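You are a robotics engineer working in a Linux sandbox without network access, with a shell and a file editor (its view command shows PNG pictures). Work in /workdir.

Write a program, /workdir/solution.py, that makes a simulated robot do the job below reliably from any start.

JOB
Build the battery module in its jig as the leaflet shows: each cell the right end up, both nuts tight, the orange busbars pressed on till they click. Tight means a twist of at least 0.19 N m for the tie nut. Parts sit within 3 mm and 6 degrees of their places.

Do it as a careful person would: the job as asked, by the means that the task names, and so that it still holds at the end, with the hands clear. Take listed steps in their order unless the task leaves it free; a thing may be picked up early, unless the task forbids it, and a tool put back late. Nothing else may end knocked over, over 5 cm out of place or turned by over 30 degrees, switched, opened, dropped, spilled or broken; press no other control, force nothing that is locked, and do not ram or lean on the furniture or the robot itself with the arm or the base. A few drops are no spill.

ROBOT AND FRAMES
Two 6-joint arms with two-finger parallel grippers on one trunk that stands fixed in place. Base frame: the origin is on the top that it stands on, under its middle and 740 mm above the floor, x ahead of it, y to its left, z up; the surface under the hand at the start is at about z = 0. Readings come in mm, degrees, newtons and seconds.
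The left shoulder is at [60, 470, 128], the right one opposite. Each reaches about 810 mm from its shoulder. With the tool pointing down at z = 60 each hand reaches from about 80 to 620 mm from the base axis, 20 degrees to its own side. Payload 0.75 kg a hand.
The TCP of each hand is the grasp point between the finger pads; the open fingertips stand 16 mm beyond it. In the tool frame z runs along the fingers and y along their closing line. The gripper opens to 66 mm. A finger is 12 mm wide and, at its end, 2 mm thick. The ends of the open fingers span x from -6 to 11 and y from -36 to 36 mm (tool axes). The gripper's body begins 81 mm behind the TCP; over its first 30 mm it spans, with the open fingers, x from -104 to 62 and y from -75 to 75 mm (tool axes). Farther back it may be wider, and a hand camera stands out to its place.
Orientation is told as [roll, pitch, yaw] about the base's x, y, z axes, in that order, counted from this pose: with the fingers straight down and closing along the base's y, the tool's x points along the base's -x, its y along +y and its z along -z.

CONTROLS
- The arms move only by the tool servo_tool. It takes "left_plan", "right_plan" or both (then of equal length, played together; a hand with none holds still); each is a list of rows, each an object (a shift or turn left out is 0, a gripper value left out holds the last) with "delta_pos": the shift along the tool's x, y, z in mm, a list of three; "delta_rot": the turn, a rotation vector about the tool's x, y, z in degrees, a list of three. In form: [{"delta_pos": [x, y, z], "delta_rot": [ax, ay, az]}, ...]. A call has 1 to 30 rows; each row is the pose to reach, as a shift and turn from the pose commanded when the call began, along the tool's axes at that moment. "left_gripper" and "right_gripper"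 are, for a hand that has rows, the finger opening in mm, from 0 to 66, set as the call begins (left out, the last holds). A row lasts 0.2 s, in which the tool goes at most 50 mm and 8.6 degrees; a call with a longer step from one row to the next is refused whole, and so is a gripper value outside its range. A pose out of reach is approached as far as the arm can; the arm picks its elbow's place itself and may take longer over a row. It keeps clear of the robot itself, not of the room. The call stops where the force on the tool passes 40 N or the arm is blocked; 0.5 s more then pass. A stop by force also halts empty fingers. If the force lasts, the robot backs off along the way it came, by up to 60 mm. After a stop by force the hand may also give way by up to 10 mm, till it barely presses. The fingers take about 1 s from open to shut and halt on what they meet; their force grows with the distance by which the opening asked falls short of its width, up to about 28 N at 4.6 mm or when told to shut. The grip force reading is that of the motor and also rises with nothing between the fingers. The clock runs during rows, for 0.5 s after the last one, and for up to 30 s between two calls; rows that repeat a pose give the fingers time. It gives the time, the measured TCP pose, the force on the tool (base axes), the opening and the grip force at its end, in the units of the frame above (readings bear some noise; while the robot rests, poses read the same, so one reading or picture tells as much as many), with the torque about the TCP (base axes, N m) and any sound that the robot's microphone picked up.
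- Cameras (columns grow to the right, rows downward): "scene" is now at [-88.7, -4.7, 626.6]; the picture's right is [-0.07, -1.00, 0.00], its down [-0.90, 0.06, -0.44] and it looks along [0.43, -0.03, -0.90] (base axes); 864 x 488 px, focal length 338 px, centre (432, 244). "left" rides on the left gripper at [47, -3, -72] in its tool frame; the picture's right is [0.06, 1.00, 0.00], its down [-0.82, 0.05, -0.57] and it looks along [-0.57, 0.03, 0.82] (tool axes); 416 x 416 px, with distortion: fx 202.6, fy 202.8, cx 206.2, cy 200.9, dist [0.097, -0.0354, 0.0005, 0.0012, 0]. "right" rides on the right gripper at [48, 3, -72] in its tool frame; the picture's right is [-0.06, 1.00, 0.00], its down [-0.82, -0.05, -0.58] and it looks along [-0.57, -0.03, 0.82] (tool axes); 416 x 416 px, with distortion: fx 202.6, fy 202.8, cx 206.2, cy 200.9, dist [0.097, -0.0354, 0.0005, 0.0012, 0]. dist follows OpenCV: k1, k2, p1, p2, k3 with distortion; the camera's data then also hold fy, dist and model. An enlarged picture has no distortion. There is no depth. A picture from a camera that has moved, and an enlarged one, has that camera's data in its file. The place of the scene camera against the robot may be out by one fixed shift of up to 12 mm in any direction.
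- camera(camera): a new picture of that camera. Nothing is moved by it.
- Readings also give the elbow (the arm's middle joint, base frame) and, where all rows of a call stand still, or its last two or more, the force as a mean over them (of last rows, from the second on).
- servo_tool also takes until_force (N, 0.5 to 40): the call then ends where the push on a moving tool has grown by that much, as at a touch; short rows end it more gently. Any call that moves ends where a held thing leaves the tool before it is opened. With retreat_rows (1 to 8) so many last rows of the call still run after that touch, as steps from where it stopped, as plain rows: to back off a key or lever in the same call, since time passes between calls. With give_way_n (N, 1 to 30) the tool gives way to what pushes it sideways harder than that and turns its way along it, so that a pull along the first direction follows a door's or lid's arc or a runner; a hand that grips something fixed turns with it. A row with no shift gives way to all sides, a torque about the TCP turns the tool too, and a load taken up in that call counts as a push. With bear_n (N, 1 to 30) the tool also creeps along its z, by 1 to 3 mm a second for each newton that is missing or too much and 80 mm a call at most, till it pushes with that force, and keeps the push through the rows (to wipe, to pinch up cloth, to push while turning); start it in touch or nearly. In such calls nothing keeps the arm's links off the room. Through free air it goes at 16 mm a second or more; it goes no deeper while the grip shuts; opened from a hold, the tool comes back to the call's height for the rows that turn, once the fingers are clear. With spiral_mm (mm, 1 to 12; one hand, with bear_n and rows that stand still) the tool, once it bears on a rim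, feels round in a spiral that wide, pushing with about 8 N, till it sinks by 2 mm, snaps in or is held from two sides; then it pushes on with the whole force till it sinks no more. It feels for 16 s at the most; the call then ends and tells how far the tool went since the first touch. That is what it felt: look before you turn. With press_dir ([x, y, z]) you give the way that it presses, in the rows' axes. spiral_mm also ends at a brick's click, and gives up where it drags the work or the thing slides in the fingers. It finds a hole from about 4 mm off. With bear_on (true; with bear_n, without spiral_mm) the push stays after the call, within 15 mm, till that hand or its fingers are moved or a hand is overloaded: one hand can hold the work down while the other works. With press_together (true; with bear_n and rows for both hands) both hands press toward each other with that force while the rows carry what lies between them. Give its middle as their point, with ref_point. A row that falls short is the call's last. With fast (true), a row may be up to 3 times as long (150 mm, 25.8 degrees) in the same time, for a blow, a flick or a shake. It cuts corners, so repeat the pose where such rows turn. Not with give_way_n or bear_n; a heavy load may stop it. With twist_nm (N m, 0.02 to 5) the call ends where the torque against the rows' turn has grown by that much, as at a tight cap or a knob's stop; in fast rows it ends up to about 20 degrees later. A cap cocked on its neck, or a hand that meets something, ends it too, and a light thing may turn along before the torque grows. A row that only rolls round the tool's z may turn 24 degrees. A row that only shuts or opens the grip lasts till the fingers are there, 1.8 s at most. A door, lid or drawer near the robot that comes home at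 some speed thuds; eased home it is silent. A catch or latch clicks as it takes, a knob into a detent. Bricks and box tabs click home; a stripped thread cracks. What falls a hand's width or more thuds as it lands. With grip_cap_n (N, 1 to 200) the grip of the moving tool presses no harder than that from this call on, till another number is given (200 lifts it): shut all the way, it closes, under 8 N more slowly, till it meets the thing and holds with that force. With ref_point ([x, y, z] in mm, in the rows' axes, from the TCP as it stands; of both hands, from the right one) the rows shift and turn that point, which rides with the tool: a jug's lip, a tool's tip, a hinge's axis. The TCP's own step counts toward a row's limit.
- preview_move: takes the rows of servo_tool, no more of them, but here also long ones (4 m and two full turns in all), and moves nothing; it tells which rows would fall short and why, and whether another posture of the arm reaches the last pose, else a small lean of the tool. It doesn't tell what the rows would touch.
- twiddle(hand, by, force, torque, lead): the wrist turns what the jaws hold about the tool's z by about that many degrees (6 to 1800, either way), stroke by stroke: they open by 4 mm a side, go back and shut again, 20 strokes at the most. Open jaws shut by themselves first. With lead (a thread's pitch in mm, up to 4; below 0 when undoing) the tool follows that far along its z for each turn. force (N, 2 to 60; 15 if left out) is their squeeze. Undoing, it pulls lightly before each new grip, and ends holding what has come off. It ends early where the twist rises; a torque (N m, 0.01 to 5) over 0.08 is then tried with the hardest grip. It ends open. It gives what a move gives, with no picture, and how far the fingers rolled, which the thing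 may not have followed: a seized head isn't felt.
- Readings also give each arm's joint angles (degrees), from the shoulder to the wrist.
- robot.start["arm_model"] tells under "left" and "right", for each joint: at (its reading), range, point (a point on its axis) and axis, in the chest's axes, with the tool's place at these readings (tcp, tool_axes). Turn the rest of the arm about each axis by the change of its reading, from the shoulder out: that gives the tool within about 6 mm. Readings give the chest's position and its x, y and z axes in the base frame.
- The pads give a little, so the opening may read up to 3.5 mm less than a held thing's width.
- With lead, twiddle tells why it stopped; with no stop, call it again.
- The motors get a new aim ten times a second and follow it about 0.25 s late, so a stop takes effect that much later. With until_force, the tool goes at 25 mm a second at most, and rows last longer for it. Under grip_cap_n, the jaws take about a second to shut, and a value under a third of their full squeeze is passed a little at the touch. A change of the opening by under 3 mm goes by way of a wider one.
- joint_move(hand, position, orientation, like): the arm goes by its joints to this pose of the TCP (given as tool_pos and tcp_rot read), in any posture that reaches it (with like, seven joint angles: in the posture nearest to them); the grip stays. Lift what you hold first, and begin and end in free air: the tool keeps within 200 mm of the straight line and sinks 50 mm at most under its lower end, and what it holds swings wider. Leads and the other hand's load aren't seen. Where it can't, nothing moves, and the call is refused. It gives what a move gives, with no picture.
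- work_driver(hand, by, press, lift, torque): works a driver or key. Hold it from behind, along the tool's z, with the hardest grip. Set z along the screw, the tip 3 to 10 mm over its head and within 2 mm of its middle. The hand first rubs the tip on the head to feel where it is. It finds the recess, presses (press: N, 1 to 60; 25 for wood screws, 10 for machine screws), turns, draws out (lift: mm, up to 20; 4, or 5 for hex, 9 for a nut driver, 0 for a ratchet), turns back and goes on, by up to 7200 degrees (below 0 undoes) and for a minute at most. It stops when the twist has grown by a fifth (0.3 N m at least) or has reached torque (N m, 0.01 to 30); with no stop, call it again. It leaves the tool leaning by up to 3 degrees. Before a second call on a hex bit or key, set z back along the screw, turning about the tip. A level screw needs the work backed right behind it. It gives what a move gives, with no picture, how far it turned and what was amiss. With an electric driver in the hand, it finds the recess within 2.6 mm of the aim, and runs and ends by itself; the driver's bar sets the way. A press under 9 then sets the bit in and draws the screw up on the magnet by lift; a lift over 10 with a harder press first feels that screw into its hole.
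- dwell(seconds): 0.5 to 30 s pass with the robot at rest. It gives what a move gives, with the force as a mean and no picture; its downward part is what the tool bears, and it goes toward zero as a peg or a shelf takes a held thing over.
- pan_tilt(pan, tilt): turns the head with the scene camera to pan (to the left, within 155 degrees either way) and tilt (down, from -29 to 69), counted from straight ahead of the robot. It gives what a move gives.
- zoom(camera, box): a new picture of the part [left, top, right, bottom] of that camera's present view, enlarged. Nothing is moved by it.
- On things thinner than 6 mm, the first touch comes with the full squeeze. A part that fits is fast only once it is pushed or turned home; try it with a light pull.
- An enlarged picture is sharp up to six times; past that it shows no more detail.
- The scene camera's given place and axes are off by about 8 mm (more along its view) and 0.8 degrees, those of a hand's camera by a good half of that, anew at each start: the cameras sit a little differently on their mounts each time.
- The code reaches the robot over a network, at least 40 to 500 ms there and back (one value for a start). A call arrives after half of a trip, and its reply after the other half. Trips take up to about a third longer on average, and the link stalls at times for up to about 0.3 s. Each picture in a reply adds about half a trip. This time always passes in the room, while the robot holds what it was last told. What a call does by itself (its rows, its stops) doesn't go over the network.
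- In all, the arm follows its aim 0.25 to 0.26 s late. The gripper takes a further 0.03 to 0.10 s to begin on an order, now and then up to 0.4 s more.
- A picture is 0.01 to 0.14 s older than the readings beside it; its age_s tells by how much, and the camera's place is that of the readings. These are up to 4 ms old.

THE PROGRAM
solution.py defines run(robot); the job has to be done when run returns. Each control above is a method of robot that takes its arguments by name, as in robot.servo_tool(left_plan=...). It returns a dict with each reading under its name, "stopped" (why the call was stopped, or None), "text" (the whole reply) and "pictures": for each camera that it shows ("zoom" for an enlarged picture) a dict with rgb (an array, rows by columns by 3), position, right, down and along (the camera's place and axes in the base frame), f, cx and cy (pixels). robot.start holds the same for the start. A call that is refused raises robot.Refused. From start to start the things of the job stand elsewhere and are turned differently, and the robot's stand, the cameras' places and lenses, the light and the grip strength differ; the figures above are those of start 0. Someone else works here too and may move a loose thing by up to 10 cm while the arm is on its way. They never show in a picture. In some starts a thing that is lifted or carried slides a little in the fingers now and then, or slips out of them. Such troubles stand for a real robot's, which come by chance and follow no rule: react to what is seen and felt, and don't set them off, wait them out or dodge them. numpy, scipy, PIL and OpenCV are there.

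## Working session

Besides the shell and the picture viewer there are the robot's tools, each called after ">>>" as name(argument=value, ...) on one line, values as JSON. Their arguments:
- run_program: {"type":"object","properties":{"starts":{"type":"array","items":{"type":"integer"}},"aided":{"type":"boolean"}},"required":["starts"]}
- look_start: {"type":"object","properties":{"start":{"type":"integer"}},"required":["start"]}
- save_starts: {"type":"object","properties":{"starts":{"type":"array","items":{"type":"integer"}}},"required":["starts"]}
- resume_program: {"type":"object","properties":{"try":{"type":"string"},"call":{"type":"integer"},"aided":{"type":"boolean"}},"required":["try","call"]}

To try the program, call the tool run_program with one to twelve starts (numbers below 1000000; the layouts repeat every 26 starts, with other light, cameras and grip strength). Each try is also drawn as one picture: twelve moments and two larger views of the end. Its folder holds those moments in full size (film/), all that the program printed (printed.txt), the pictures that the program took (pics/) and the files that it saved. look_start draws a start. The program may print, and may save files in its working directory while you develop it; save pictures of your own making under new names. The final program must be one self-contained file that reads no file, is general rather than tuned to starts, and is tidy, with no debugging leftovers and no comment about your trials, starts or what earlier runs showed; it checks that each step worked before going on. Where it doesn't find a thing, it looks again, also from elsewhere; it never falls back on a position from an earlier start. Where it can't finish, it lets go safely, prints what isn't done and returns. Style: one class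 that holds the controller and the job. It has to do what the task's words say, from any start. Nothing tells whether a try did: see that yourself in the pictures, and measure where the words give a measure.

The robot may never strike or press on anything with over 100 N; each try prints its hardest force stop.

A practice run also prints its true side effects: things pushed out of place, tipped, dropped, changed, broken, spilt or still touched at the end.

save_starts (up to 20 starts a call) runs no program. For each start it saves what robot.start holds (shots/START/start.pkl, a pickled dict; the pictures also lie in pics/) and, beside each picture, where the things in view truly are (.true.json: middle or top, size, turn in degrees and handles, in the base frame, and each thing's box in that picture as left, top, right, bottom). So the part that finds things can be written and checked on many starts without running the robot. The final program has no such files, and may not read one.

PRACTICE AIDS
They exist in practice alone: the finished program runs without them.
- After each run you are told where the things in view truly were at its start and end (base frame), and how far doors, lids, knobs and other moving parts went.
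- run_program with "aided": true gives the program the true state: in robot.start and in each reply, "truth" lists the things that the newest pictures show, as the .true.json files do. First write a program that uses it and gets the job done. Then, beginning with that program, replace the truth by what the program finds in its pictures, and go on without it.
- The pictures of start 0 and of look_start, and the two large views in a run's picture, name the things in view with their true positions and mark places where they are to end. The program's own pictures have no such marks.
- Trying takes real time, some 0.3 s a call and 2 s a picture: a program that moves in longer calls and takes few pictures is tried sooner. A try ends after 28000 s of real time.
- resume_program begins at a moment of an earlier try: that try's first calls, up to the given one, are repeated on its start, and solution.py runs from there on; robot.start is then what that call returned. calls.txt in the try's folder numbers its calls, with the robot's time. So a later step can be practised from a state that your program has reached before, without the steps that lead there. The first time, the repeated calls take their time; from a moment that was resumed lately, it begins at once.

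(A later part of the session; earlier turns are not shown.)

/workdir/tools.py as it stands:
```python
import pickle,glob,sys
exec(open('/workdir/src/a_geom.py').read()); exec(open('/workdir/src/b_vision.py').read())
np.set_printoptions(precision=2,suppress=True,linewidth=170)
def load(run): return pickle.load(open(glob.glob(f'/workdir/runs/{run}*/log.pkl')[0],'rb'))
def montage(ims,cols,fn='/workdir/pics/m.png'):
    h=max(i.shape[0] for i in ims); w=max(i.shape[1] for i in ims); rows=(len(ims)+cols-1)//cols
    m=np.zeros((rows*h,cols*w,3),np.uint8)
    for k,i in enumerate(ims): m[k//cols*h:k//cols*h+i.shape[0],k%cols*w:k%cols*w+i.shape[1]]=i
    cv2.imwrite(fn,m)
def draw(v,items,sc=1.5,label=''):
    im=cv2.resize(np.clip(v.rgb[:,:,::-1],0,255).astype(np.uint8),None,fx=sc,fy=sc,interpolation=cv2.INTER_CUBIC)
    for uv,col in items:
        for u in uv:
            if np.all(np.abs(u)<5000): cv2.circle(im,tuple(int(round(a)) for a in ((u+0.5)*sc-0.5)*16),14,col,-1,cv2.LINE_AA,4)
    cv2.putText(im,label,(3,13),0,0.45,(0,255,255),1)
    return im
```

```bash
cd /workdir
mkdir -p old; cp src/a_geom.py src/b_vision.py old/; sed -i 's#/workdir/src/#/workdir/old/#g' tools.py
cat > src/a_geom.py <<'EOF'
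"""Builds the battery module in its jig, in the leaflet's order.

Every part has a model of its edges.  One Kalman filter holds the poses of the parts and the errors
of the arms and cameras, and each picture corrects it by matching those edges.  The arms are steered
joint by joint, with a lead that takes up their friction.  Lengths are in mm, angles in degrees.
"""
from types import SimpleNamespace as Record

import cv2
import numpy as np
from scipy.spatial import ConvexHull
from scipy.spatial.transform import Rotation

X, Y, Z = np.eye(3)
DOWN = np.diag([-1.0, 1.0, -1.0])  # the tool's axes at roll = pitch = yaw = 0
RAD = np.pi / 180


# ---------------------------------------------------------------- poses (4 x 4 matrices)

def norm(v):
    return float(np.linalg.norm(v))


def skew(v):
    return np.array([[0, -v[2], v[1]], [v[2], 0, -v[0]], [-v[1], v[0], 0.0]])


def rot(vector):
    angle = norm(vector)
    K = skew(vector) / max(angle, 1e-12)
    return np.eye(3) + np.sin(angle * RAD) * K + (1 - np.cos(angle * RAD)) * K @ K


def pose(at=(0, 0, 0), axes=None, yaw=0.0):
    T = np.eye(4)
    T[:3, :3] = rot(yaw * Z) if axes is None else axes
    T[:3, 3] = at
    return T


def inv(T):
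    return pose(-T[:3, :3].T @ T[:3, 3], T[:3, :3].T)


def apply(T, points):
    return np.asarray(points, float) @ T[:3, :3].T + T[:3, 3]


def nudge(T, step):
    """T shifted by step[:3] and turned about its own origin by step[3:], in the outer axes."""
    return pose(T[:3, 3] + step[:3], rot(step[3:]) @ T[:3, :3])


def gap(A, B):
    """The step that nudges B onto A."""
    turn = Rotation.from_matrix(A[:3, :3] @ B[:3, :3].T).as_rotvec(degrees=True)
    return np.r_[A[:3, 3] - B[:3, 3], turn]


def lever(arm):
    """Turns a step about one point into the same step about a point that lies `arm` further."""
    L = np.eye(6)
    L[:3, 3:] = -skew(arm) * RAD
    return L


def turned(R):
    """Turns a step into other axes."""
    return np.kron(np.eye(2), R)


def raised(T, height):
    return pose(T[:3, 3] + height * Z, T[:3, :3])


def heading(v):
    return float(np.degrees(np.arctan2(v[1], v[0])))


def wrap(angle):
    return (angle + 180.0) % 360.0 - 180.0


def lean(T):
    """The angle between the z axis of T and the upright."""
    return float(np.degrees(np.arccos(np.clip(T[2, 2], -1, 1))))
EOF
cat > src/b_vision.py <<'EOF'


# ---------------------------------------------------------------- edge models
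# A row of a model: point, direction, own side, the face's normal, the other face's normal (only for
# an edge that counts as an outline), tint, and the least cosine at which the face can be seen.

LIGHT, DARK, RED, WARM, GREEN = range(5)  # what an edge's own side has more of


def edge_rows(points, along, inward, face, other, tint, least=0.12):
    n = len(points)
    vectors = [np.broadcast_to(v, (n, 3)) for v in (points, along, inward, face, other)]
    return np.hstack(vectors + [np.tile([tint, least], (n, 1))])


def line(a, b, inward, face, tint, other=(0, 0, 0), step=3.0):
    a, b = np.array(a, float), np.array(b, float)
    n = max(2, round(norm(b - a) / step))
    return edge_rows(a + np.outer((np.arange(n) + 0.5) / n, b - a), (b - a) / norm(b - a), inward, face, other, tint)


def ring(centre, r, tint, n=20, face=Z, rim=False, least=0.12):
    """The edge of a disc; as a rim, it counts only where it is the outline of its cylinder."""
    a = np.arange(n) * 2 * np.pi / n
    out = np.c_[np.cos(a), np.sin(a), 0 * a]
    return edge_rows(np.array(centre) + r * out, np.cross(Z, out), -out, face, out * rim, tint, least)


def top(x, y, z, tint, sides='xXyY', step=3.0):
    """The edges of a rectangle that faces up; x and X name its low and high side in x."""
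    ends = {'x': ((x[0], y[0]), (x[0], y[1]), X), 'X': ((x[1], y[0]), (x[1], y[1]), -X),
            'y': ((x[0], y[0]), (x[1], y[0]), Y), 'Y': ((x[0], y[1]), (x[1], y[1]), -Y)}
    return np.vstack([line((*a, z), (*b, z), inward, Z, tint, step=step) for a, b, inward in map(ends.get, sides)])


def outline(x, y, z, tint, skip='', step=3.0):
    """The outline of a box, without the edges of the faces named in skip."""
    span, axes, names, rows = (x, y, z), np.eye(3), ('xX', 'yY', 'zZ'), []
    for k, i, j in ((0, 1, 2), (1, 2, 0), (2, 0, 1)):
        for a, b in ((0, 0), (0, 1), (1, 0), (1, 1)):
            if names[i][a] not in skip and names[j][b] not in skip:
                ends = [axes[i] * span[i][a] + axes[j] * span[j][b] + axes[k] * end for end in span[k]]
                one, two = axes[i] * (2 * a - 1), axes[j] * (2 * b - 1)
                rows.append(line(*ends, -(one + two), one, tint, two, step))
    return np.vstack(rows)


def box(x, y, z):
    return np.array([(a, b, c) for a in x for b in y for c in z], float)


def cylinder(x, r, z):
    return np.array([(x + r * np.cos(a), r * np.sin(a), c) for a in np.arange(12) * np.pi / 6 for c in z])


def model(edges, solids, flanks=()):
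    """Edges, convex solids (as corners), and flanks of upright cylinders as (x, radius, heights, tint)."""
    return Record(rows=np.vstack(edges), flanks=flanks, corners=np.vstack(solids),
                  planes=[np.unique(ConvexHull(s).equations.round(5), axis=0) for s in solids])


def hidden(shape, eye, points, grow):
    """Which points lie behind the shape's solids (grown by so many mm), seen from the eye."""
    result = np.zeros(len(points), bool)
    for planes in shape.planes:
        rate = (points - eye) @ planes[:, :3].T
        t = (grow - planes[:, :3] @ eye - planes[:, 3]) / np.where(abs(rate) < 1e-9, 1e-9, rate)
        result |= np.where(rate < 0, t, 0.0).max(1) < np.where(rate >= 0, t, 1.0).min(1)
    return result


def depth_in(shape, points):
    """How deep each point lies in the shape's solids; below zero outside them."""
    return np.max([-(points @ planes[:, :3].T + planes[:, 3]).max(1) for planes in shape.planes], axis=0)


def facing(shape, eye):
    """Point, direction, own side and tint of the edge samples that the shape shows to the eye."""
    rows = shape.rows
    sight = eye - rows[:, :3]
    sight /= np.linalg.norm(sight, axis=1, keepdims=True)
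    one, two = (sight * rows[:, 9:12]).sum(1), (sight * rows[:, 12:15]).sum(1)
    is_outline = (one * two < 0) & (np.minimum(abs(one), abs(two)) > 0.03)
    found = [rows[np.where(rows[:, 12:15].any(1), is_outline, one > rows[:, 16])]]
    for x, r, heights, tint in shape.flanks:
        away = eye[:2] - (x, 0)
        for side in (-1, 1) if norm(away) > 1.8 * r else ():
            out = rot((heading(away) + side * np.arccos(r / norm(away)) / RAD) * Z)[:, 0]
            found.append(edge_rows(x * X + r * out + np.outer(heights, Z), Z, -out, out, 0.0, tint))
    rows = np.vstack(found)
    rows = rows[(rows[:, 16] > 0.5) | ~hidden(shape, eye, rows[:, :3], -0.6)]
    return rows[:, :3], rows[:, 3:6], rows[:, 6:9], rows[:, 15].astype(int)


# ---------------------------------------------------------------- pictures

def tints(rgb):
    """How light, dark, red, warm and green the colours are."""
    r, g, b = rgb[..., 0], rgb[..., 1], rgb[..., 2]
    total = r + g + b + 30.0
    light = np.log(total)
    return np.stack([light, -light, 2.5 * (r - g) / total, 2.5 * (r - b) / total, 2.0 * (2 * g - r - b) / total], -1)


def make_view(picture):
    """A picture without distortion, made ready for matching."""
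    axes = np.array([picture[k] for k in ('right', 'down', 'along')], float).T
    rgb = cv2.GaussianBlur(picture['rgb'].astype(np.float32), (0, 0), 0.6)
    return Record(rgb=rgb, tints=tints(rgb), size=np.array(rgb.shape[1::-1]), f=picture['f'],
                  centre=np.array([picture['cx'], picture['cy']]) - 0.5,
                  told=pose(picture['position'], Rotation.from_matrix(axes).as_matrix()))


def project(view, points):
    """Pixels of points that are given in the camera's axes."""
    return points[..., :2] / np.maximum(points[..., 2:], 1.0) * view.f + view.centre


def in_picture(view, points, margin=3):
    pixels = project(view, points)
    return (points[..., 2] > 10) & (pixels > margin).all(-1) & (pixels < view.size - 1 - margin).all(-1)


def edge_normals(view, points, along, inward):
    """Unit normals of edges in the picture, pointing to their own side."""
    pixels = project(view, points)
    step = project(view, points + 0.1 * along) - pixels
    normals = step[:, ::-1] * (1, -1) / (np.linalg.norm(step, axis=1, keepdims=True) + 1e-12)
    return normals * np.sign(((project(view, points + 0.1 * inward) - pixels) * normals).sum(1))[:, None]


def contrast(view, pixels, normals, tint, width):
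    """For each set of pixels, how clearly the picture has the expected edges there."""
    def tint_at(spots):
        u = np.clip(np.rint(spots).astype(int), 0, view.size - 1)
        return view.tints[u[..., 1], u[..., 0], tint]
    return np.clip(tint_at(pixels + width * normals) - tint_at(pixels - width * normals), -0.1, 0.3).mean(-1)


def find_edges(view, pixels, normals, tint, reach):
    """Offsets of the three clearest fitting edges along each normal (nan where there is none)."""
    def colours(spots):
        u = spots.astype(np.float32)
        return cv2.remap(view.rgb, u[..., 0], u[..., 1], cv2.INTER_LINEAR, borderMode=cv2.BORDER_REPLICATE)
    steps = np.arange(-reach - 3.0, reach + 3.1, 0.5)
    spots = pixels[:, None] + normals[:, None] * steps[None, :, None]
    side = normals[:, None, ::-1] * (0.8, -0.8)
    rgb = (colours(spots) + colours(spots + side) + colours(spots - side)) / 3
    own = np.take_along_axis(tints(rgb), tint[:, None, None], 2)[..., 0]
    rise = own[:, 6:] - own[:, :-6]
    peak = np.zeros_like(rise, bool)
    peak[:, 1:-1] = (rise[:, 1:-1] >= rise[:, :-2]) & (rise[:, 1:-1] > rise[:, 2:])
    score = np.where(peak & (rise > 0.08), rise, 0.0)
    best = np.argsort(-score, axis=1)[:, :3]
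    strength = np.take_along_axis(score, best, 1)
    # The exact place is where the colour itself changes fastest.
    rows = np.arange(len(pixels))[:, None]
    swing = rgb[rows, best + 6] - rgb[rows, best]
    near = np.clip(best[..., None] + np.arange(-1, 8), 1, len(steps) - 2)
    slope = ((rgb[rows[..., None], near + 1] - rgb[rows[..., None], near - 1]) * swing[:, :, None]).sum(3)
    weight = np.maximum(slope - 0.5 * slope.max(2, keepdims=True), 0.0) + 1e-9
    return np.where(strength > 0.3 * strength[:, :1], (weight * steps[near]).sum(2) / weight.sum(2), np.nan)


def search_table(view, camera, shape, level, area, yaws, grid=2.0):
    """Places where a shape may stand at a level within an area, best first, as (score, pose)."""
    rows = shape.rows[(abs(shape.rows[:, 5]) < 0.1) & (shape.rows[:, 11] + shape.rows[:, 14] > 0.5)]
    rows = rows[np.linspace(0, len(rows) - 1, min(len(rows), 110)).astype(int)]
    pad = int(np.linalg.norm(rows[:, :2], axis=1).max() / grid) + 2
    xs, ys = (np.arange(low - pad * grid, high + pad * grid, grid) for low, high in area)
    nx, ny = len(xs) - 2 * pad, len(ys) - 2 * pad
    layers, slopes = {}, {}

    def slope(height, tint, sector):
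        if (height, tint) not in layers:
            points = apply(inv(camera), np.stack(np.meshgrid(xs, ys, [level + height], indexing='ij'), -1)[:, :, 0])
            u = project(view, points).astype(np.float32)
            smooth = cv2.GaussianBlur(view.tints[..., tint], (0, 0), max(0.3, 0.4 * grid * view.f / camera[2, 3]))
            flat = cv2.remap(smooth, u[..., 0], u[..., 1], cv2.INTER_LINEAR, borderMode=cv2.BORDER_REPLICATE)
            layers[height, tint] = np.float32(np.gradient(flat)) * 2 * in_picture(view, points)
        if (height, tint, sector) not in slopes:
            gx, gy = layers[height, tint]
            c, s = np.float32(np.cos(sector * np.pi / 8)), np.float32(np.sin(sector * np.pi / 8))
            slopes[height, tint, sector] = np.clip(c * gx + s * gy - 0.5 * abs(s * gx - c * gy), -0.05, 0.25)
        return slopes[height, tint, sector]

    best, best_yaw = np.full((nx, ny), -1.0, np.float32), np.zeros((nx, ny))
    for yaw in yaws:
        R, score = rot(yaw * Z), np.zeros((nx, ny), np.float32)
        for row in rows:
            i, j = np.rint((R @ row[:3])[:2] / grid).astype(int) + pad
            score += slope(round(row[2]), int(row[15]), round(heading(R @ row[6:9]) / 22.5) % 16)[i:i + nx, j:j + ny]
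        best_yaw[score > best] = yaw
        best = np.maximum(best, score)
    peaks = np.argwhere(best == cv2.dilate(best, np.ones((9, 9), np.uint8)))
    peaks = peaks[np.argsort(-best[tuple(peaks.T)])[:24]]
    return [(best[i, j] / len(rows) / 0.25, pose((xs[i + pad], ys[j + pad], level), yaw=best_yaw[i, j]))
            for i, j in peaks]
EOF
cat > src/c_parts.py <<'EOF'


# ---------------------------------------------------------------- the parts
# A part's origin is under its middle; x runs from the jig's red end to its black end.

JIG_TOP, HOLDER_TOP, SOCKET_FLOOR, SHOULDER, STUD_TOP = 8.0, 22.0, 4.0, 65.0, 93.0
COLUMNS, ROWS, STUDS = (np.arange(6) - 2.5) * 26.0, (-18.0, 18.0), (-106.0, 106.0)
CELL_LENGTH, PLATE_HEIGHT, UPPER_HEIGHT, NUT_HEIGHT, BUSBAR_HEIGHT = 70.0, 42.0, 14.0, 13.0, 24.0
SOCKETS = [(x, y) for x in COLUMNS for y in ROWS]


def jig_model():
    red, black = ((-129.7, -122), (-14, 14), (8, 18.5)), ((122, 129.7), (-14, 14), (8, 18.5))
    edges = [top((-135.2, 135.2), (-51.2, 51.2), JIG_TOP, LIGHT, step=4),
             outline(*red, RED, 'X', 2), outline(*black, DARK, 'x', 2)]
    edges += [ring((x, y, 11.2), 2.1, DARK, 8, least=0.49) for x in (-126, 126) for y in (-42, 42)]
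    guides = [box((x - 9, x + 9), y, (8, 18)) for x in (-66, 66) for y in ((-40, -31), (31, 40))]
    return model(edges, [box((-136, 136), (-52, 52), (0, JIG_TOP)), box(*red), box(*black)] + guides)


def lower_model():
    body = (-80, 80), (-30.5, 30.5), (0, HOLDER_TOP)
    red, black = ((-120, -80), (-15, 15), (0, 21)), ((80, 120), (-15, 15), (0, 21))
    edges = [outline(*body, DARK), outline(*red, RED, 'X', 2), outline(*black, DARK, 'x')]
    for x, y in SOCKETS:
        edges += [ring((x, y, HOLDER_TOP), 12.3, DARK, 14), ring((x, y, 4.1), 4.9, WARM, 8, least=0.88)]
    posts = [cylinder(x, r, z) for x in STUDS for r, z in ((6, (21, SHOULDER)), (3, (SHOULDER, STUD_TOP)))]
    return model(edges, [box(*body), box(*red), box(*black)] + posts)


def upper_model():
    body, tabs = ((-80, 80), (-30.5, 30.5)), ((-120, 120), (-15, 15))
    edges = [top(*body, UPPER_HEIGHT, LIGHT, 'yY'), top((-120, -82), tabs[1], UPPER_HEIGHT, LIGHT, 'xyY'),
             top((82, 120), tabs[1], UPPER_HEIGHT, LIGHT, 'XyY')]
    edges += [top(body[0], y, UPPER_HEIGHT, LIGHT, 'xX') for y in ((-30, -16), (16, 30))]
    edges += [ring((x, y, UPPER_HEIGHT), 5.4, DARK, 12) for x, y in SOCKETS]
    edges += [ring((x, 0, UPPER_HEIGHT), 3.4, DARK, 10) for x in STUDS]
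    return model(edges, [box(*body, (0, UPPER_HEIGHT)), box(*tabs, (0, UPPER_HEIGHT))])


def cell_model(plus_up):
    """A cell as it stands; its plus end has a red cap."""
    flank = np.arange(1.5, 69, 2.5)
    cap = flank > 62 if plus_up else flank < 8
    if plus_up:
        edges = [ring((0, 0, 68.8), 10.3, RED, 28, rim=True), ring((0, 0, 69.6), 3.9, LIGHT, 14),
                 ring((0, 0, 0.5), 10.3, GREEN, 28, -Z, True)]
    else:
        edges = [ring((0, 0, 69.5), 10.3, GREEN, 28, rim=True), ring((0, 0, 70), 8.3, LIGHT, 24),
                 ring((0, 0, 1.2), 10.3, RED, 28, -Z, True)]
    flanks = [(0, 10.5, flank[cap], RED), (0, 10.5, flank[~cap], GREEN)]
    return model(edges, [cylinder(0, 10.5, (0.5, 69.5))], flanks)


def plate_model():
    edges = [top((-98.3, 98.3), (-5.2, 5.2), PLATE_HEIGHT, LIGHT, 'yY'),
             top((-98.3, 98.3), (-5.2, 5.2), PLATE_HEIGHT, LIGHT, 'xX', 1.5)]
    for side in (-1, 1):
        edges += [line((-75, 6 * side, 2), (75, 6 * side, 2), Z, side * Y, RED)]
        edges += [line((x, 6 * side, 4), (x, 6 * side, 38), -np.sign(x) * X, side * Y, RED) for x in (-78.3, 78.3)]
    return model(edges, [box((-98.5, 98.5), (-5.6, 5.6), (0, PLATE_HEIGHT))])


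def nut_model():
    edges = [ring((0, 0, NUT_HEIGHT), 12.7, WARM, 36, rim=True), ring((0, 0, 0), 12.7, WARM, 36, -Z, True),
             ring((0, 0, NUT_HEIGHT), 4.4, DARK, 12)]
    return model(edges, [cylinder(0, 12.7, (0, NUT_HEIGHT))], [(0, 12.8, np.arange(1.5, 12, 2), WARM)])


def busbar_model():
    sheet, handle = ((-24, 24), (-27, 27), (4, 8)), ((-7, 7), (-18, 18), (8, BUSBAR_HEIGHT))
    return model([outline(*sheet, RED, step=2), outline(*handle, RED, 'z')], [box(*sheet), box(*handle)])


def finger_model(opening):
    """The two wedge-shaped fingers, in the tool's frame."""
    edges, solids = [], []
    for side in (-1, 1):
        def at(x, y, back):
            return x, side * (opening / 2 + y), 16.0 - back
        edges += [line(at(7.9, 1.8, 0), at(14.9, 16.1, 34), -Z - X, -Z, DARK, step=1.5),
                  line(at(-2.0, 0, 0), at(-14.3, 3.4, 34), side * Y, -Z, DARK, step=1.5),
                  line(at(-1.0, 0, 0), at(6.9, 0, 0), side * Y, -Z, DARK, step=1.0)]
        wedge = [at(x, y, 0) for x in (-2, 7.9) for y in (0, 1.8)]
        wedge += [at(x, y, 52) for x in (-20.8, 18.7) for y in (5.2, 23.6)]
        solids += [np.array(wedge), np.array([at(x, y, b) for x in (-27, 33) for y in (6, 27) for b in (54, 97)])]
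    return model(edges, solids)


MODELS = dict(jig=jig_model(), lower=lower_model(), upper=upper_model(), plus=cell_model(True),
              minus=cell_model(False), plate=plate_model(), nut=nut_model(), busbar=busbar_model())
EOF
cat > t6.py <<'EOF'
import pickle,json,time,sys
for f in ('a_geom','b_vision','c_parts'): exec(open(f'/workdir/src/{f}.py').read())
np.set_printoptions(precision=2,suppress=True,linewidth=170)
area=((-60,580),(-640,640))
for k in range(13):
    s=pickle.load(open(f'shots/{k}/start.pkl','rb')); v=make_view(s['pictures']['scene'])
    tr=json.load(open(f'shots/{k}/pics/000_scene.true.json'))['things']
    out=f'{k}: '; t=time.time()
    for name,level,yaws,n,tn in (('jig',0,range(-130,-49,2),1,None),('lower',0,range(0,360,3),1,'lower'),('upper',0,range(0,180,3),1,'upper'),('plate',0,range(0,180,3),1,'cool'),('busbar',5,range(0,180,6),3,None),('nut',0,[0],2,None),('plus',4,[0],6,'mod'),('minus',4,[0],6,'mod')):
        r=search_table(v,v.told,MODELS[name],level,area,yaws)
        out+=f' {name} {r[n-1][0]:.2f}/{r[n][0]:.2f}'
        if tn:
            c=np.array([a['centre'][:2] for a in tr if a['name'].startswith(tn)])
            if len(c): out+=' e%.0f'%max(np.linalg.norm(c-T[:2,3],axis=1).min() for _,T in r[:n])
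        if name=='jig': out+=f' {r[0][1][:2,3]} {heading(r[0][1][:,0]):.0f}'
    print(out,round(time.time()-t))
EOF
python3 t6.py
```

```text
0:  jig 0.93/0.52 [274. -54.] -90 lower 0.66/0.52 e14 upper 0.92/0.62 e15 plate 0.89/0.71 e15 busbar 0.63/0.54 nut 0.81/0.69 plus 0.87/0.51 e15 minus 0.45/0.44 e252 7
1:  jig 0.94/0.49 [266.  68.] -90 lower 0.65/0.46 e11 upper 0.87/0.60 e13 plate 0.87/0.79 e11 busbar 0.68/0.60 nut 0.84/0.64 plus 0.81/0.52 e10 minus 0.38/0.38 e46 5
2:  jig 0.90/0.52 [228. -46.] -90 lower 0.67/0.53 e10 upper 0.85/0.58 e12 plate 0.97/0.72 e5 busbar 0.63/0.56 nut 0.78/0.70 plus 0.93/0.62 e9 minus 0.44/0.44 e23 4
3:  jig 0.94/0.38 [268.  68.] -90 lower 0.66/0.55 e9 upper 0.59/0.47 e11 plate 0.84/0.62 e13 busbar 0.59/0.43 nut 0.84/0.64 plus 0.87/0.71 e11 minus 0.40/0.40 e342 5
4:  jig 0.88/0.52 [256. -56.] -90 lower 0.62/0.48 e24 upper 0.96/0.63 e25 plate 0.94/0.59 e19 busbar 0.66/0.46 nut 0.82/0.69 plus 0.91/0.66 e20 minus 0.48/0.47 e40 4
5:  jig 0.91/0.49 [276.  62.] -90 lower 0.71/0.56 e3 upper 0.86/0.61 e3 plate 0.82/0.64 e4 busbar 0.65/0.37 nut 0.84/0.65 plus 0.86/0.51 e5 minus 0.37/0.36 e23 4
6:  jig 0.72/0.50 [274. -24.] -90 lower 0.66/0.51 e10 upper 0.81/0.56 e7 plate 0.95/0.64 e19 busbar 0.60/0.60 nut 0.79/0.60 plus 0.81/0.60 e19 minus 0.36/0.35 e24 4
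7:  jig 0.89/0.50 [268.  14.] -90 lower 0.61/0.46 e9 upper 0.86/0.59 e11 plate 0.92/0.63 e6 busbar 0.56/0.36 nut 0.75/0.67 plus 0.82/0.68 e5 minus 0.38/0.37 e35 6
8:  jig 0.56/0.56 [294.   8.] -90 lower 0.56/0.48 e25 upper 0.68/0.54 e29 plate 0.94/0.64 e25 busbar 0.62/0.45 nut 0.81/0.63 plus 0.80/0.57 e24 minus 0.39/0.39 e24 6
9:  jig 0.75/0.46 [232. -30.] -90 lower 0.61/0.45 e7 upper 0.98/0.64 e9 plate 0.92/0.80 e21 busbar 0.66/0.56 nut 0.85/0.69 plus 0.93/0.55 e15 minus 0.44/0.42 e18 7
10:  jig 0.83/0.50 [286.   4.] -90 lower 0.65/0.48 e13 upper 0.87/0.60 e13 plate 0.85/0.60 e21 busbar 0.65/0.38 nut 0.70/0.60 plus 0.82/0.49 e19 minus 0.36/0.36 e36 5
11:  jig 0.88/0.50 [204. -42.] -90 lower 0.66/0.49 e19 upper 0.77/0.62 e21 plate 0.85/0.68 e17 busbar 0.65/0.65 nut 0.77/0.70 plus 0.96/0.58 e15 minus 0.46/0.46 e32 5
12:  jig 0.64/0.46 [268. -56.] -90 lower 0.71/0.53 e4 upper 0.77/0.57 e9 plate 0.86/0.67 e25 busbar 0.67/0.48 nut 0.83/0.70 plus 0.97/0.61 e22 minus 0.43/0.42 e29 5
```

```bash
cd /workdir && ls -la && wc -l src/*
```

```text
total 31628
drwxr-xr-x  9 agent agent     4096 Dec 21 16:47 .
drwxr-xr-x 22 root  root      4096 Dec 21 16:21 ..
drwxr-xr-x  2 agent agent     4096 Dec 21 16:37 __pycache__
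-rw-r--r--  1 agent agent     1823 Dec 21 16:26 dev.py
-rw-r--r--  1 agent agent     7372 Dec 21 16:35 fitdims.py
-rw-r--r--  1 agent agent     1047 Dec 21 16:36 kin.py
-rw-r--r--  1 agent agent      612 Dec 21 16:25 mont.py
drwxr-xr-x  2 agent agent     4096 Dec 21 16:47 old
drwxr-xr-x  2 agent agent     4096 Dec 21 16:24 pics
drwxr-xr-x 10 agent agent     4096 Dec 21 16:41 runs
drwxr-xr-x 15 agent agent     4096 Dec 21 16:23 shots
-rw-r--r--  1 agent agent     1606 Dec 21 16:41 solution.py
drwxr-xr-x  2 agent agent     4096 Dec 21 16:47 src
drwxr-xr-x  3 agent agent     4096 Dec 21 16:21 start0
-rw-r--r--  1 agent agent      795 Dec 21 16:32 t1.py
-rw-r--r--  1 agent agent 32288567 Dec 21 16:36 t2.pkl
-rw-r--r--  1 agent agent      808 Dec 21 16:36 t2.py
-rw-r--r--  1 agent agent     1692 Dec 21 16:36 t3.py
-rw-r--r--  1 agent agent      703 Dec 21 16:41 t4.py
-rw-r--r--  1 agent agent     3313 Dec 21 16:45 t5.py
-rw-r--r--  1 agent agent     1122 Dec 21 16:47 t6.py
-rw-r--r--  1 agent agent      964 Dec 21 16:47 tools.py
-rw-r--r--  1 agent agent      723 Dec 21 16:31 vlog.py
   87 src/a_geom.py
  198 src/b_vision.py
   91 src/c_parts.py
  376 total
```

```bash
cd /workdir && cat src/a_geom.py src/b_vision.py
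```

```text
"""Builds the battery module in its jig, in the leaflet's order.

Every part has a model of its edges.  One Kalman filter holds the poses of the parts and the errors
of the arms and cameras, and each picture corrects it by matching those edges.  The arms are steered
joint by joint, with a lead that takes up their friction.  Lengths are in mm, angles in degrees.
"""
from types import SimpleNamespace as Record

import cv2
import numpy as np
from scipy.spatial import ConvexHull
from scipy.spatial.transform import Rotation

X, Y, Z = np.eye(3)
DOWN = np.diag([-1.0, 1.0, -1.0])  # the tool's axes at roll = pitch = yaw = 0
RAD = np.pi / 180


# ---------------------------------------------------------------- poses (4 x 4 matrices)

def norm(v):
    return float(np.linalg.norm(v))


def skew(v):
    return np.array([[0, -v[2], v[1]], [v[2], 0, -v[0]], [-v[1], v[0], 0.0]])


def rot(vector):
    angle = norm(vector)
    K = skew(vector) / max(angle, 1e-12)
    return np.eye(3) + np.sin(angle * RAD) * K + (1 - np.cos(angle * RAD)) * K @ K


def pose(at=(0, 0, 0), axes=None, yaw=0.0):
    T = np.eye(4)
    T[:3, :3] = rot(yaw * Z) if axes is None else axes
    T[:3, 3] = at
    return T


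def inv(T):
    return pose(-T[:3, :3].T @ T[:3, 3], T[:3, :3].T)


def apply(T, points):
    return np.asarray(points, float) @ T[:3, :3].T + T[:3, 3]


def nudge(T, step):
    """T shifted by step[:3] and turned about its own origin by step[3:], in the outer axes."""
    return pose(T[:3, 3] + step[:3], rot(step[3:]) @ T[:3, :3])


def gap(A, B):
    """The step that nudges B onto A."""
    turn = Rotation.from_matrix(A[:3, :3] @ B[:3, :3].T).as_rotvec(degrees=True)
    return np.r_[A[:3, 3] - B[:3, 3], turn]


def lever(arm):
    """Turns a step about one point into the same step about a point that lies `arm` further."""
    L = np.eye(6)
    L[:3, 3:] = -skew(arm) * RAD
    return L


def turned(R):
    """Turns a step into other axes."""
    return np.kron(np.eye(2), R)


def raised(T, height):
    return pose(T[:3, 3] + height * Z, T[:3, :3])


def heading(v):
    return float(np.degrees(np.arctan2(v[1], v[0])))


def wrap(angle):
    return (angle + 180.0) % 360.0 - 180.0


def lean(T):
    """The angle between the z axis of T and the upright."""
    return float(np.degrees(np.arccos(np.clip(T[2, 2], -1, 1))))


# ---------------------------------------------------------------- edge models
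# A row of a model: point, direction, own side, the face's normal, the other face's normal (only for
# an edge that counts as an outline), tint, and the least cosine at which the face can be seen.

LIGHT, DARK, RED, WARM, GREEN = range(5)  # what an edge's own side has more of


def edge_rows(points, along, inward, face, other, tint, least=0.12):
    n = len(points)
    vectors = [np.broadcast_to(v, (n, 3)) for v in (points, along, inward, face, other)]
    return np.hstack(vectors + [np.tile([tint, least], (n, 1))])


def line(a, b, inward, face, tint, other=(0, 0, 0), step=3.0):
    a, b = np.array(a, float), np.array(b, float)
    n = max(2, round(norm(b - a) / step))
    return edge_rows(a + np.outer((np.arange(n) + 0.5) / n, b - a), (b - a) / norm(b - a), inward, face, other, tint)


def ring(centre, r, tint, n=20, face=Z, rim=False, least=0.12):
    """The edge of a disc; as a rim, it counts only where it is the outline of its cylinder."""
    a = np.arange(n) * 2 * np.pi / n
    out = np.c_[np.cos(a), np.sin(a), 0 * a]
    return edge_rows(np.array(centre) + r * out, np.cross(Z, out), -out, face, out * rim, tint, least)


def top(x, y, z, tint, sides='xXyY', step=3.0):
    """The edges of a rectangle that faces up; x and X name its low and high side in x."""
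    ends = {'x': ((x[0], y[0]), (x[0], y[1]), X), 'X': ((x[1], y[0]), (x[1], y[1]), -X),
            'y': ((x[0], y[0]), (x[1], y[0]), Y), 'Y': ((x[0], y[1]), (x[1], y[1]), -Y)}
    return np.vstack([line((*a, z), (*b, z), inward, Z, tint, step=step) for a, b, inward in map(ends.get, sides)])


def outline(x, y, z, tint, skip='', step=3.0):
    """The outline of a box, without the edges of the faces named in skip."""
    span, axes, names, rows = (x, y, z), np.eye(3), ('xX', 'yY', 'zZ'), []
    for k, i, j in ((0, 1, 2), (1, 2, 0), (2, 0, 1)):
        for a, b in ((0, 0), (0, 1), (1, 0), (1, 1)):
            if names[i][a] not in skip and names[j][b] not in skip:
                ends = [axes[i] * span[i][a] + axes[j] * span[j][b] + axes[k] * end for end in span[k]]
                one, two = axes[i] * (2 * a - 1), axes[j] * (2 * b - 1)
                rows.append(line(*ends, -(one + two), one, tint, two, step))
    return np.vstack(rows)


def box(x, y, z):
    return np.array([(a, b, c) for a in x for b in y for c in z], float)


def cylinder(x, r, z):
    return np.array([(x + r * np.cos(a), r * np.sin(a), c) for a in np.arange(12) * np.pi / 6 for c in z])


def model(edges, solids, flanks=()):
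    """Edges, convex solids (as corners), and flanks of upright cylinders as (x, radius, heights, tint)."""
    return Record(rows=np.vstack(edges), flanks=flanks, corners=np.vstack(solids),
                  planes=[np.unique(ConvexHull(s).equations.round(5), axis=0) for s in solids])


def hidden(shape, eye, points, grow):
    """Which points lie behind the shape's solids (grown by so many mm), seen from the eye."""
    result = np.zeros(len(points), bool)
    for planes in shape.planes:
        rate = (points - eye) @ planes[:, :3].T
        t = (grow - planes[:, :3] @ eye - planes[:, 3]) / np.where(abs(rate) < 1e-9, 1e-9, rate)
        result |= np.where(rate < 0, t, 0.0).max(1) < np.where(rate >= 0, t, 1.0).min(1)
    return result


def depth_in(shape, points):
    """How deep each point lies in the shape's solids; below zero outside them."""
    return np.max([-(points @ planes[:, :3].T + planes[:, 3]).max(1) for planes in shape.planes], axis=0)


def facing(shape, eye):
    """Point, direction, own side and tint of the edge samples that the shape shows to the eye."""
    rows = shape.rows
    sight = eye - rows[:, :3]
    sight /= np.linalg.norm(sight, axis=1, keepdims=True)
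    one, two = (sight * rows[:, 9:12]).sum(1), (sight * rows[:, 12:15]).sum(1)
    is_outline = (one * two < 0) & (np.minimum(abs(one), abs(two)) > 0.03)
    found = [rows[np.where(rows[:, 12:15].any(1), is_outline, one > rows[:, 16])]]
    for x, r, heights, tint in shape.flanks:
        away = eye[:2] - (x, 0)
        for side in (-1, 1) if norm(away) > 1.8 * r else ():
            out = rot((heading(away) + side * np.arccos(r / norm(away)) / RAD) * Z)[:, 0]
            found.append(edge_rows(x * X + r * out + np.outer(heights, Z), Z, -out, out, 0.0, tint))
    rows = np.vstack(found)
    rows = rows[(rows[:, 16] > 0.5) | ~hidden(shape, eye, rows[:, :3], -0.6)]
    return rows[:, :3], rows[:, 3:6], rows[:, 6:9], rows[:, 15].astype(int)


# ---------------------------------------------------------------- pictures

def tints(rgb):
    """How light, dark, red, warm and green the colours are."""
    r, g, b = rgb[..., 0], rgb[..., 1], rgb[..., 2]
    total = r + g + b + 30.0
    light = np.log(total)
    return np.stack([light, -light, 2.5 * (r - g) / total, 2.5 * (r - b) / total, 2.0 * (2 * g - r - b) / total], -1)


def make_view(picture):
    """A picture without distortion, made ready for matching."""
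    axes = np.array([picture[k] for k in ('right', 'down', 'along')], float).T
    rgb = cv2.GaussianBlur(picture['rgb'].astype(np.float32), (0, 0), 0.6)
    return Record(rgb=rgb, tints=tints(rgb), size=np.array(rgb.shape[1::-1]), f=picture['f'],
                  centre=np.array([picture['cx'], picture['cy']]) - 0.5,
                  told=pose(picture['position'], Rotation.from_matrix(axes).as_matrix()))


def project(view, points):
    """Pixels of points that are given in the camera's axes."""
    return points[..., :2] / np.maximum(points[..., 2:], 1.0) * view.f + view.centre


def in_picture(view, points, margin=3):
    pixels = project(view, points)
    return (points[..., 2] > 10) & (pixels > margin).all(-1) & (pixels < view.size - 1 - margin).all(-1)


def edge_normals(view, points, along, inward):
    """Unit normals of edges in the picture, pointing to their own side."""
    pixels = project(view, points)
    step = project(view, points + 0.1 * along) - pixels
    normals = step[:, ::-1] * (1, -1) / (np.linalg.norm(step, axis=1, keepdims=True) + 1e-12)
    return normals * np.sign(((project(view, points + 0.1 * inward) - pixels) * normals).sum(1))[:, None]


def contrast(view, pixels, normals, tint, width):
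    """For each set of pixels, how clearly the picture has the expected edges there."""
    def tint_at(spots):
        u = np.clip(np.rint(spots).astype(int), 0, view.size - 1)
        return view.tints[u[..., 1], u[..., 0], tint]
    return np.clip(tint_at(pixels + width * normals) - tint_at(pixels - width * normals), -0.1, 0.3).mean(-1)


def find_edges(view, pixels, normals, tint, reach):
    """Offsets of the three clearest fitting edges along each normal (nan where there is none)."""
    def colours(spots):
        u = spots.astype(np.float32)
        return cv2.remap(view.rgb, u[..., 0], u[..., 1], cv2.INTER_LINEAR, borderMode=cv2.BORDER_REPLICATE)
    steps = np.arange(-reach - 3.0, reach + 3.1, 0.5)
    spots = pixels[:, None] + normals[:, None] * steps[None, :, None]
    side = normals[:, None, ::-1] * (0.8, -0.8)
    rgb = (colours(spots) + colours(spots + side) + colours(spots - side)) / 3
    own = np.take_along_axis(tints(rgb), tint[:, None, None], 2)[..., 0]
    rise = own[:, 6:] - own[:, :-6]
    peak = np.zeros_like(rise, bool)
    peak[:, 1:-1] = (rise[:, 1:-1] >= rise[:, :-2]) & (rise[:, 1:-1] > rise[:, 2:])
    score = np.where(peak & (rise > 0.08), rise, 0.0)
    best = np.argsort(-score, axis=1)[:, :3]
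    strength = np.take_along_axis(score, best, 1)
    # The exact place is where the colour itself changes fastest.
    rows = np.arange(len(pixels))[:, None]
    swing = rgb[rows, best + 6] - rgb[rows, best]
    near = np.clip(best[..., None] + np.arange(-1, 8), 1, len(steps) - 2)
    slope = ((rgb[rows[..., None], near + 1] - rgb[rows[..., None], near - 1]) * swing[:, :, None]).sum(3)
    weight = np.maximum(slope - 0.5 * slope.max(2, keepdims=True), 0.0) + 1e-9
    return np.where(strength > 0.3 * strength[:, :1], (weight * steps[near]).sum(2) / weight.sum(2), np.nan)


def search_table(view, camera, shape, level, area, yaws, grid=2.0):
    """Places where a shape may stand at a level within an area, best first, as (score, pose)."""
    rows = shape.rows[(abs(shape.rows[:, 5]) < 0.1) & (shape.rows[:, 11] + shape.rows[:, 14] > 0.5)]
    rows = rows[np.linspace(0, len(rows) - 1, min(len(rows), 110)).astype(int)]
    pad = int(np.linalg.norm(rows[:, :2], axis=1).max() / grid) + 2
    xs, ys = (np.arange(low - pad * grid, high + pad * grid, grid) for low, high in area)
    nx, ny = len(xs) - 2 * pad, len(ys) - 2 * pad
    layers, slopes = {}, {}

    def slope(height, tint, sector):
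        if (height, tint) not in layers:
            points = apply(inv(camera), np.stack(np.meshgrid(xs, ys, [level + height], indexing='ij'), -1)[:, :, 0])
            u = project(view, points).astype(np.float32)
            smooth = cv2.GaussianBlur(view.tints[..., tint], (0, 0), max(0.3, 0.4 * grid * view.f / camera[2, 3]))
            flat = cv2.remap(smooth, u[..., 0], u[..., 1], cv2.INTER_LINEAR, borderMode=cv2.BORDER_REPLICATE)
            layers[height, tint] = np.float32(np.gradient(flat)) * 2 * in_picture(view, points)
        if (height, tint, sector) not in slopes:
            gx, gy = layers[height, tint]
            c, s = np.float32(np.cos(sector * np.pi / 8)), np.float32(np.sin(sector * np.pi / 8))
            slopes[height, tint, sector] = np.clip(c * gx + s * gy - 0.5 * abs(s * gx - c * gy), -0.05, 0.25)
        return slopes[height, tint, sector]

    best, best_yaw = np.full((nx, ny), -1.0, np.float32), np.zeros((nx, ny))
    for yaw in yaws:
        R, score = rot(yaw * Z), np.zeros((nx, ny), np.float32)
        for row in rows:
            i, j = np.rint((R @ row[:3])[:2] / grid).astype(int) + pad
            score += slope(round(row[2]), int(row[15]), round(heading(R @ row[6:9]) / 22.5) % 16)[i:i + nx, j:j + ny]
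        best_yaw[score > best] = yaw
        best = np.maximum(best, score)
    peaks = np.argwhere(best == cv2.dilate(best, np.ones((9, 9), np.uint8)))
    peaks = peaks[np.argsort(-best[tuple(peaks.T)])[:24]]
    return [(best[i, j] / len(rows) / 0.25, pose((xs[i + pad], ys[j + pad], level), yaw=best_yaw[i, j]))
            for i, j in peaks]
```

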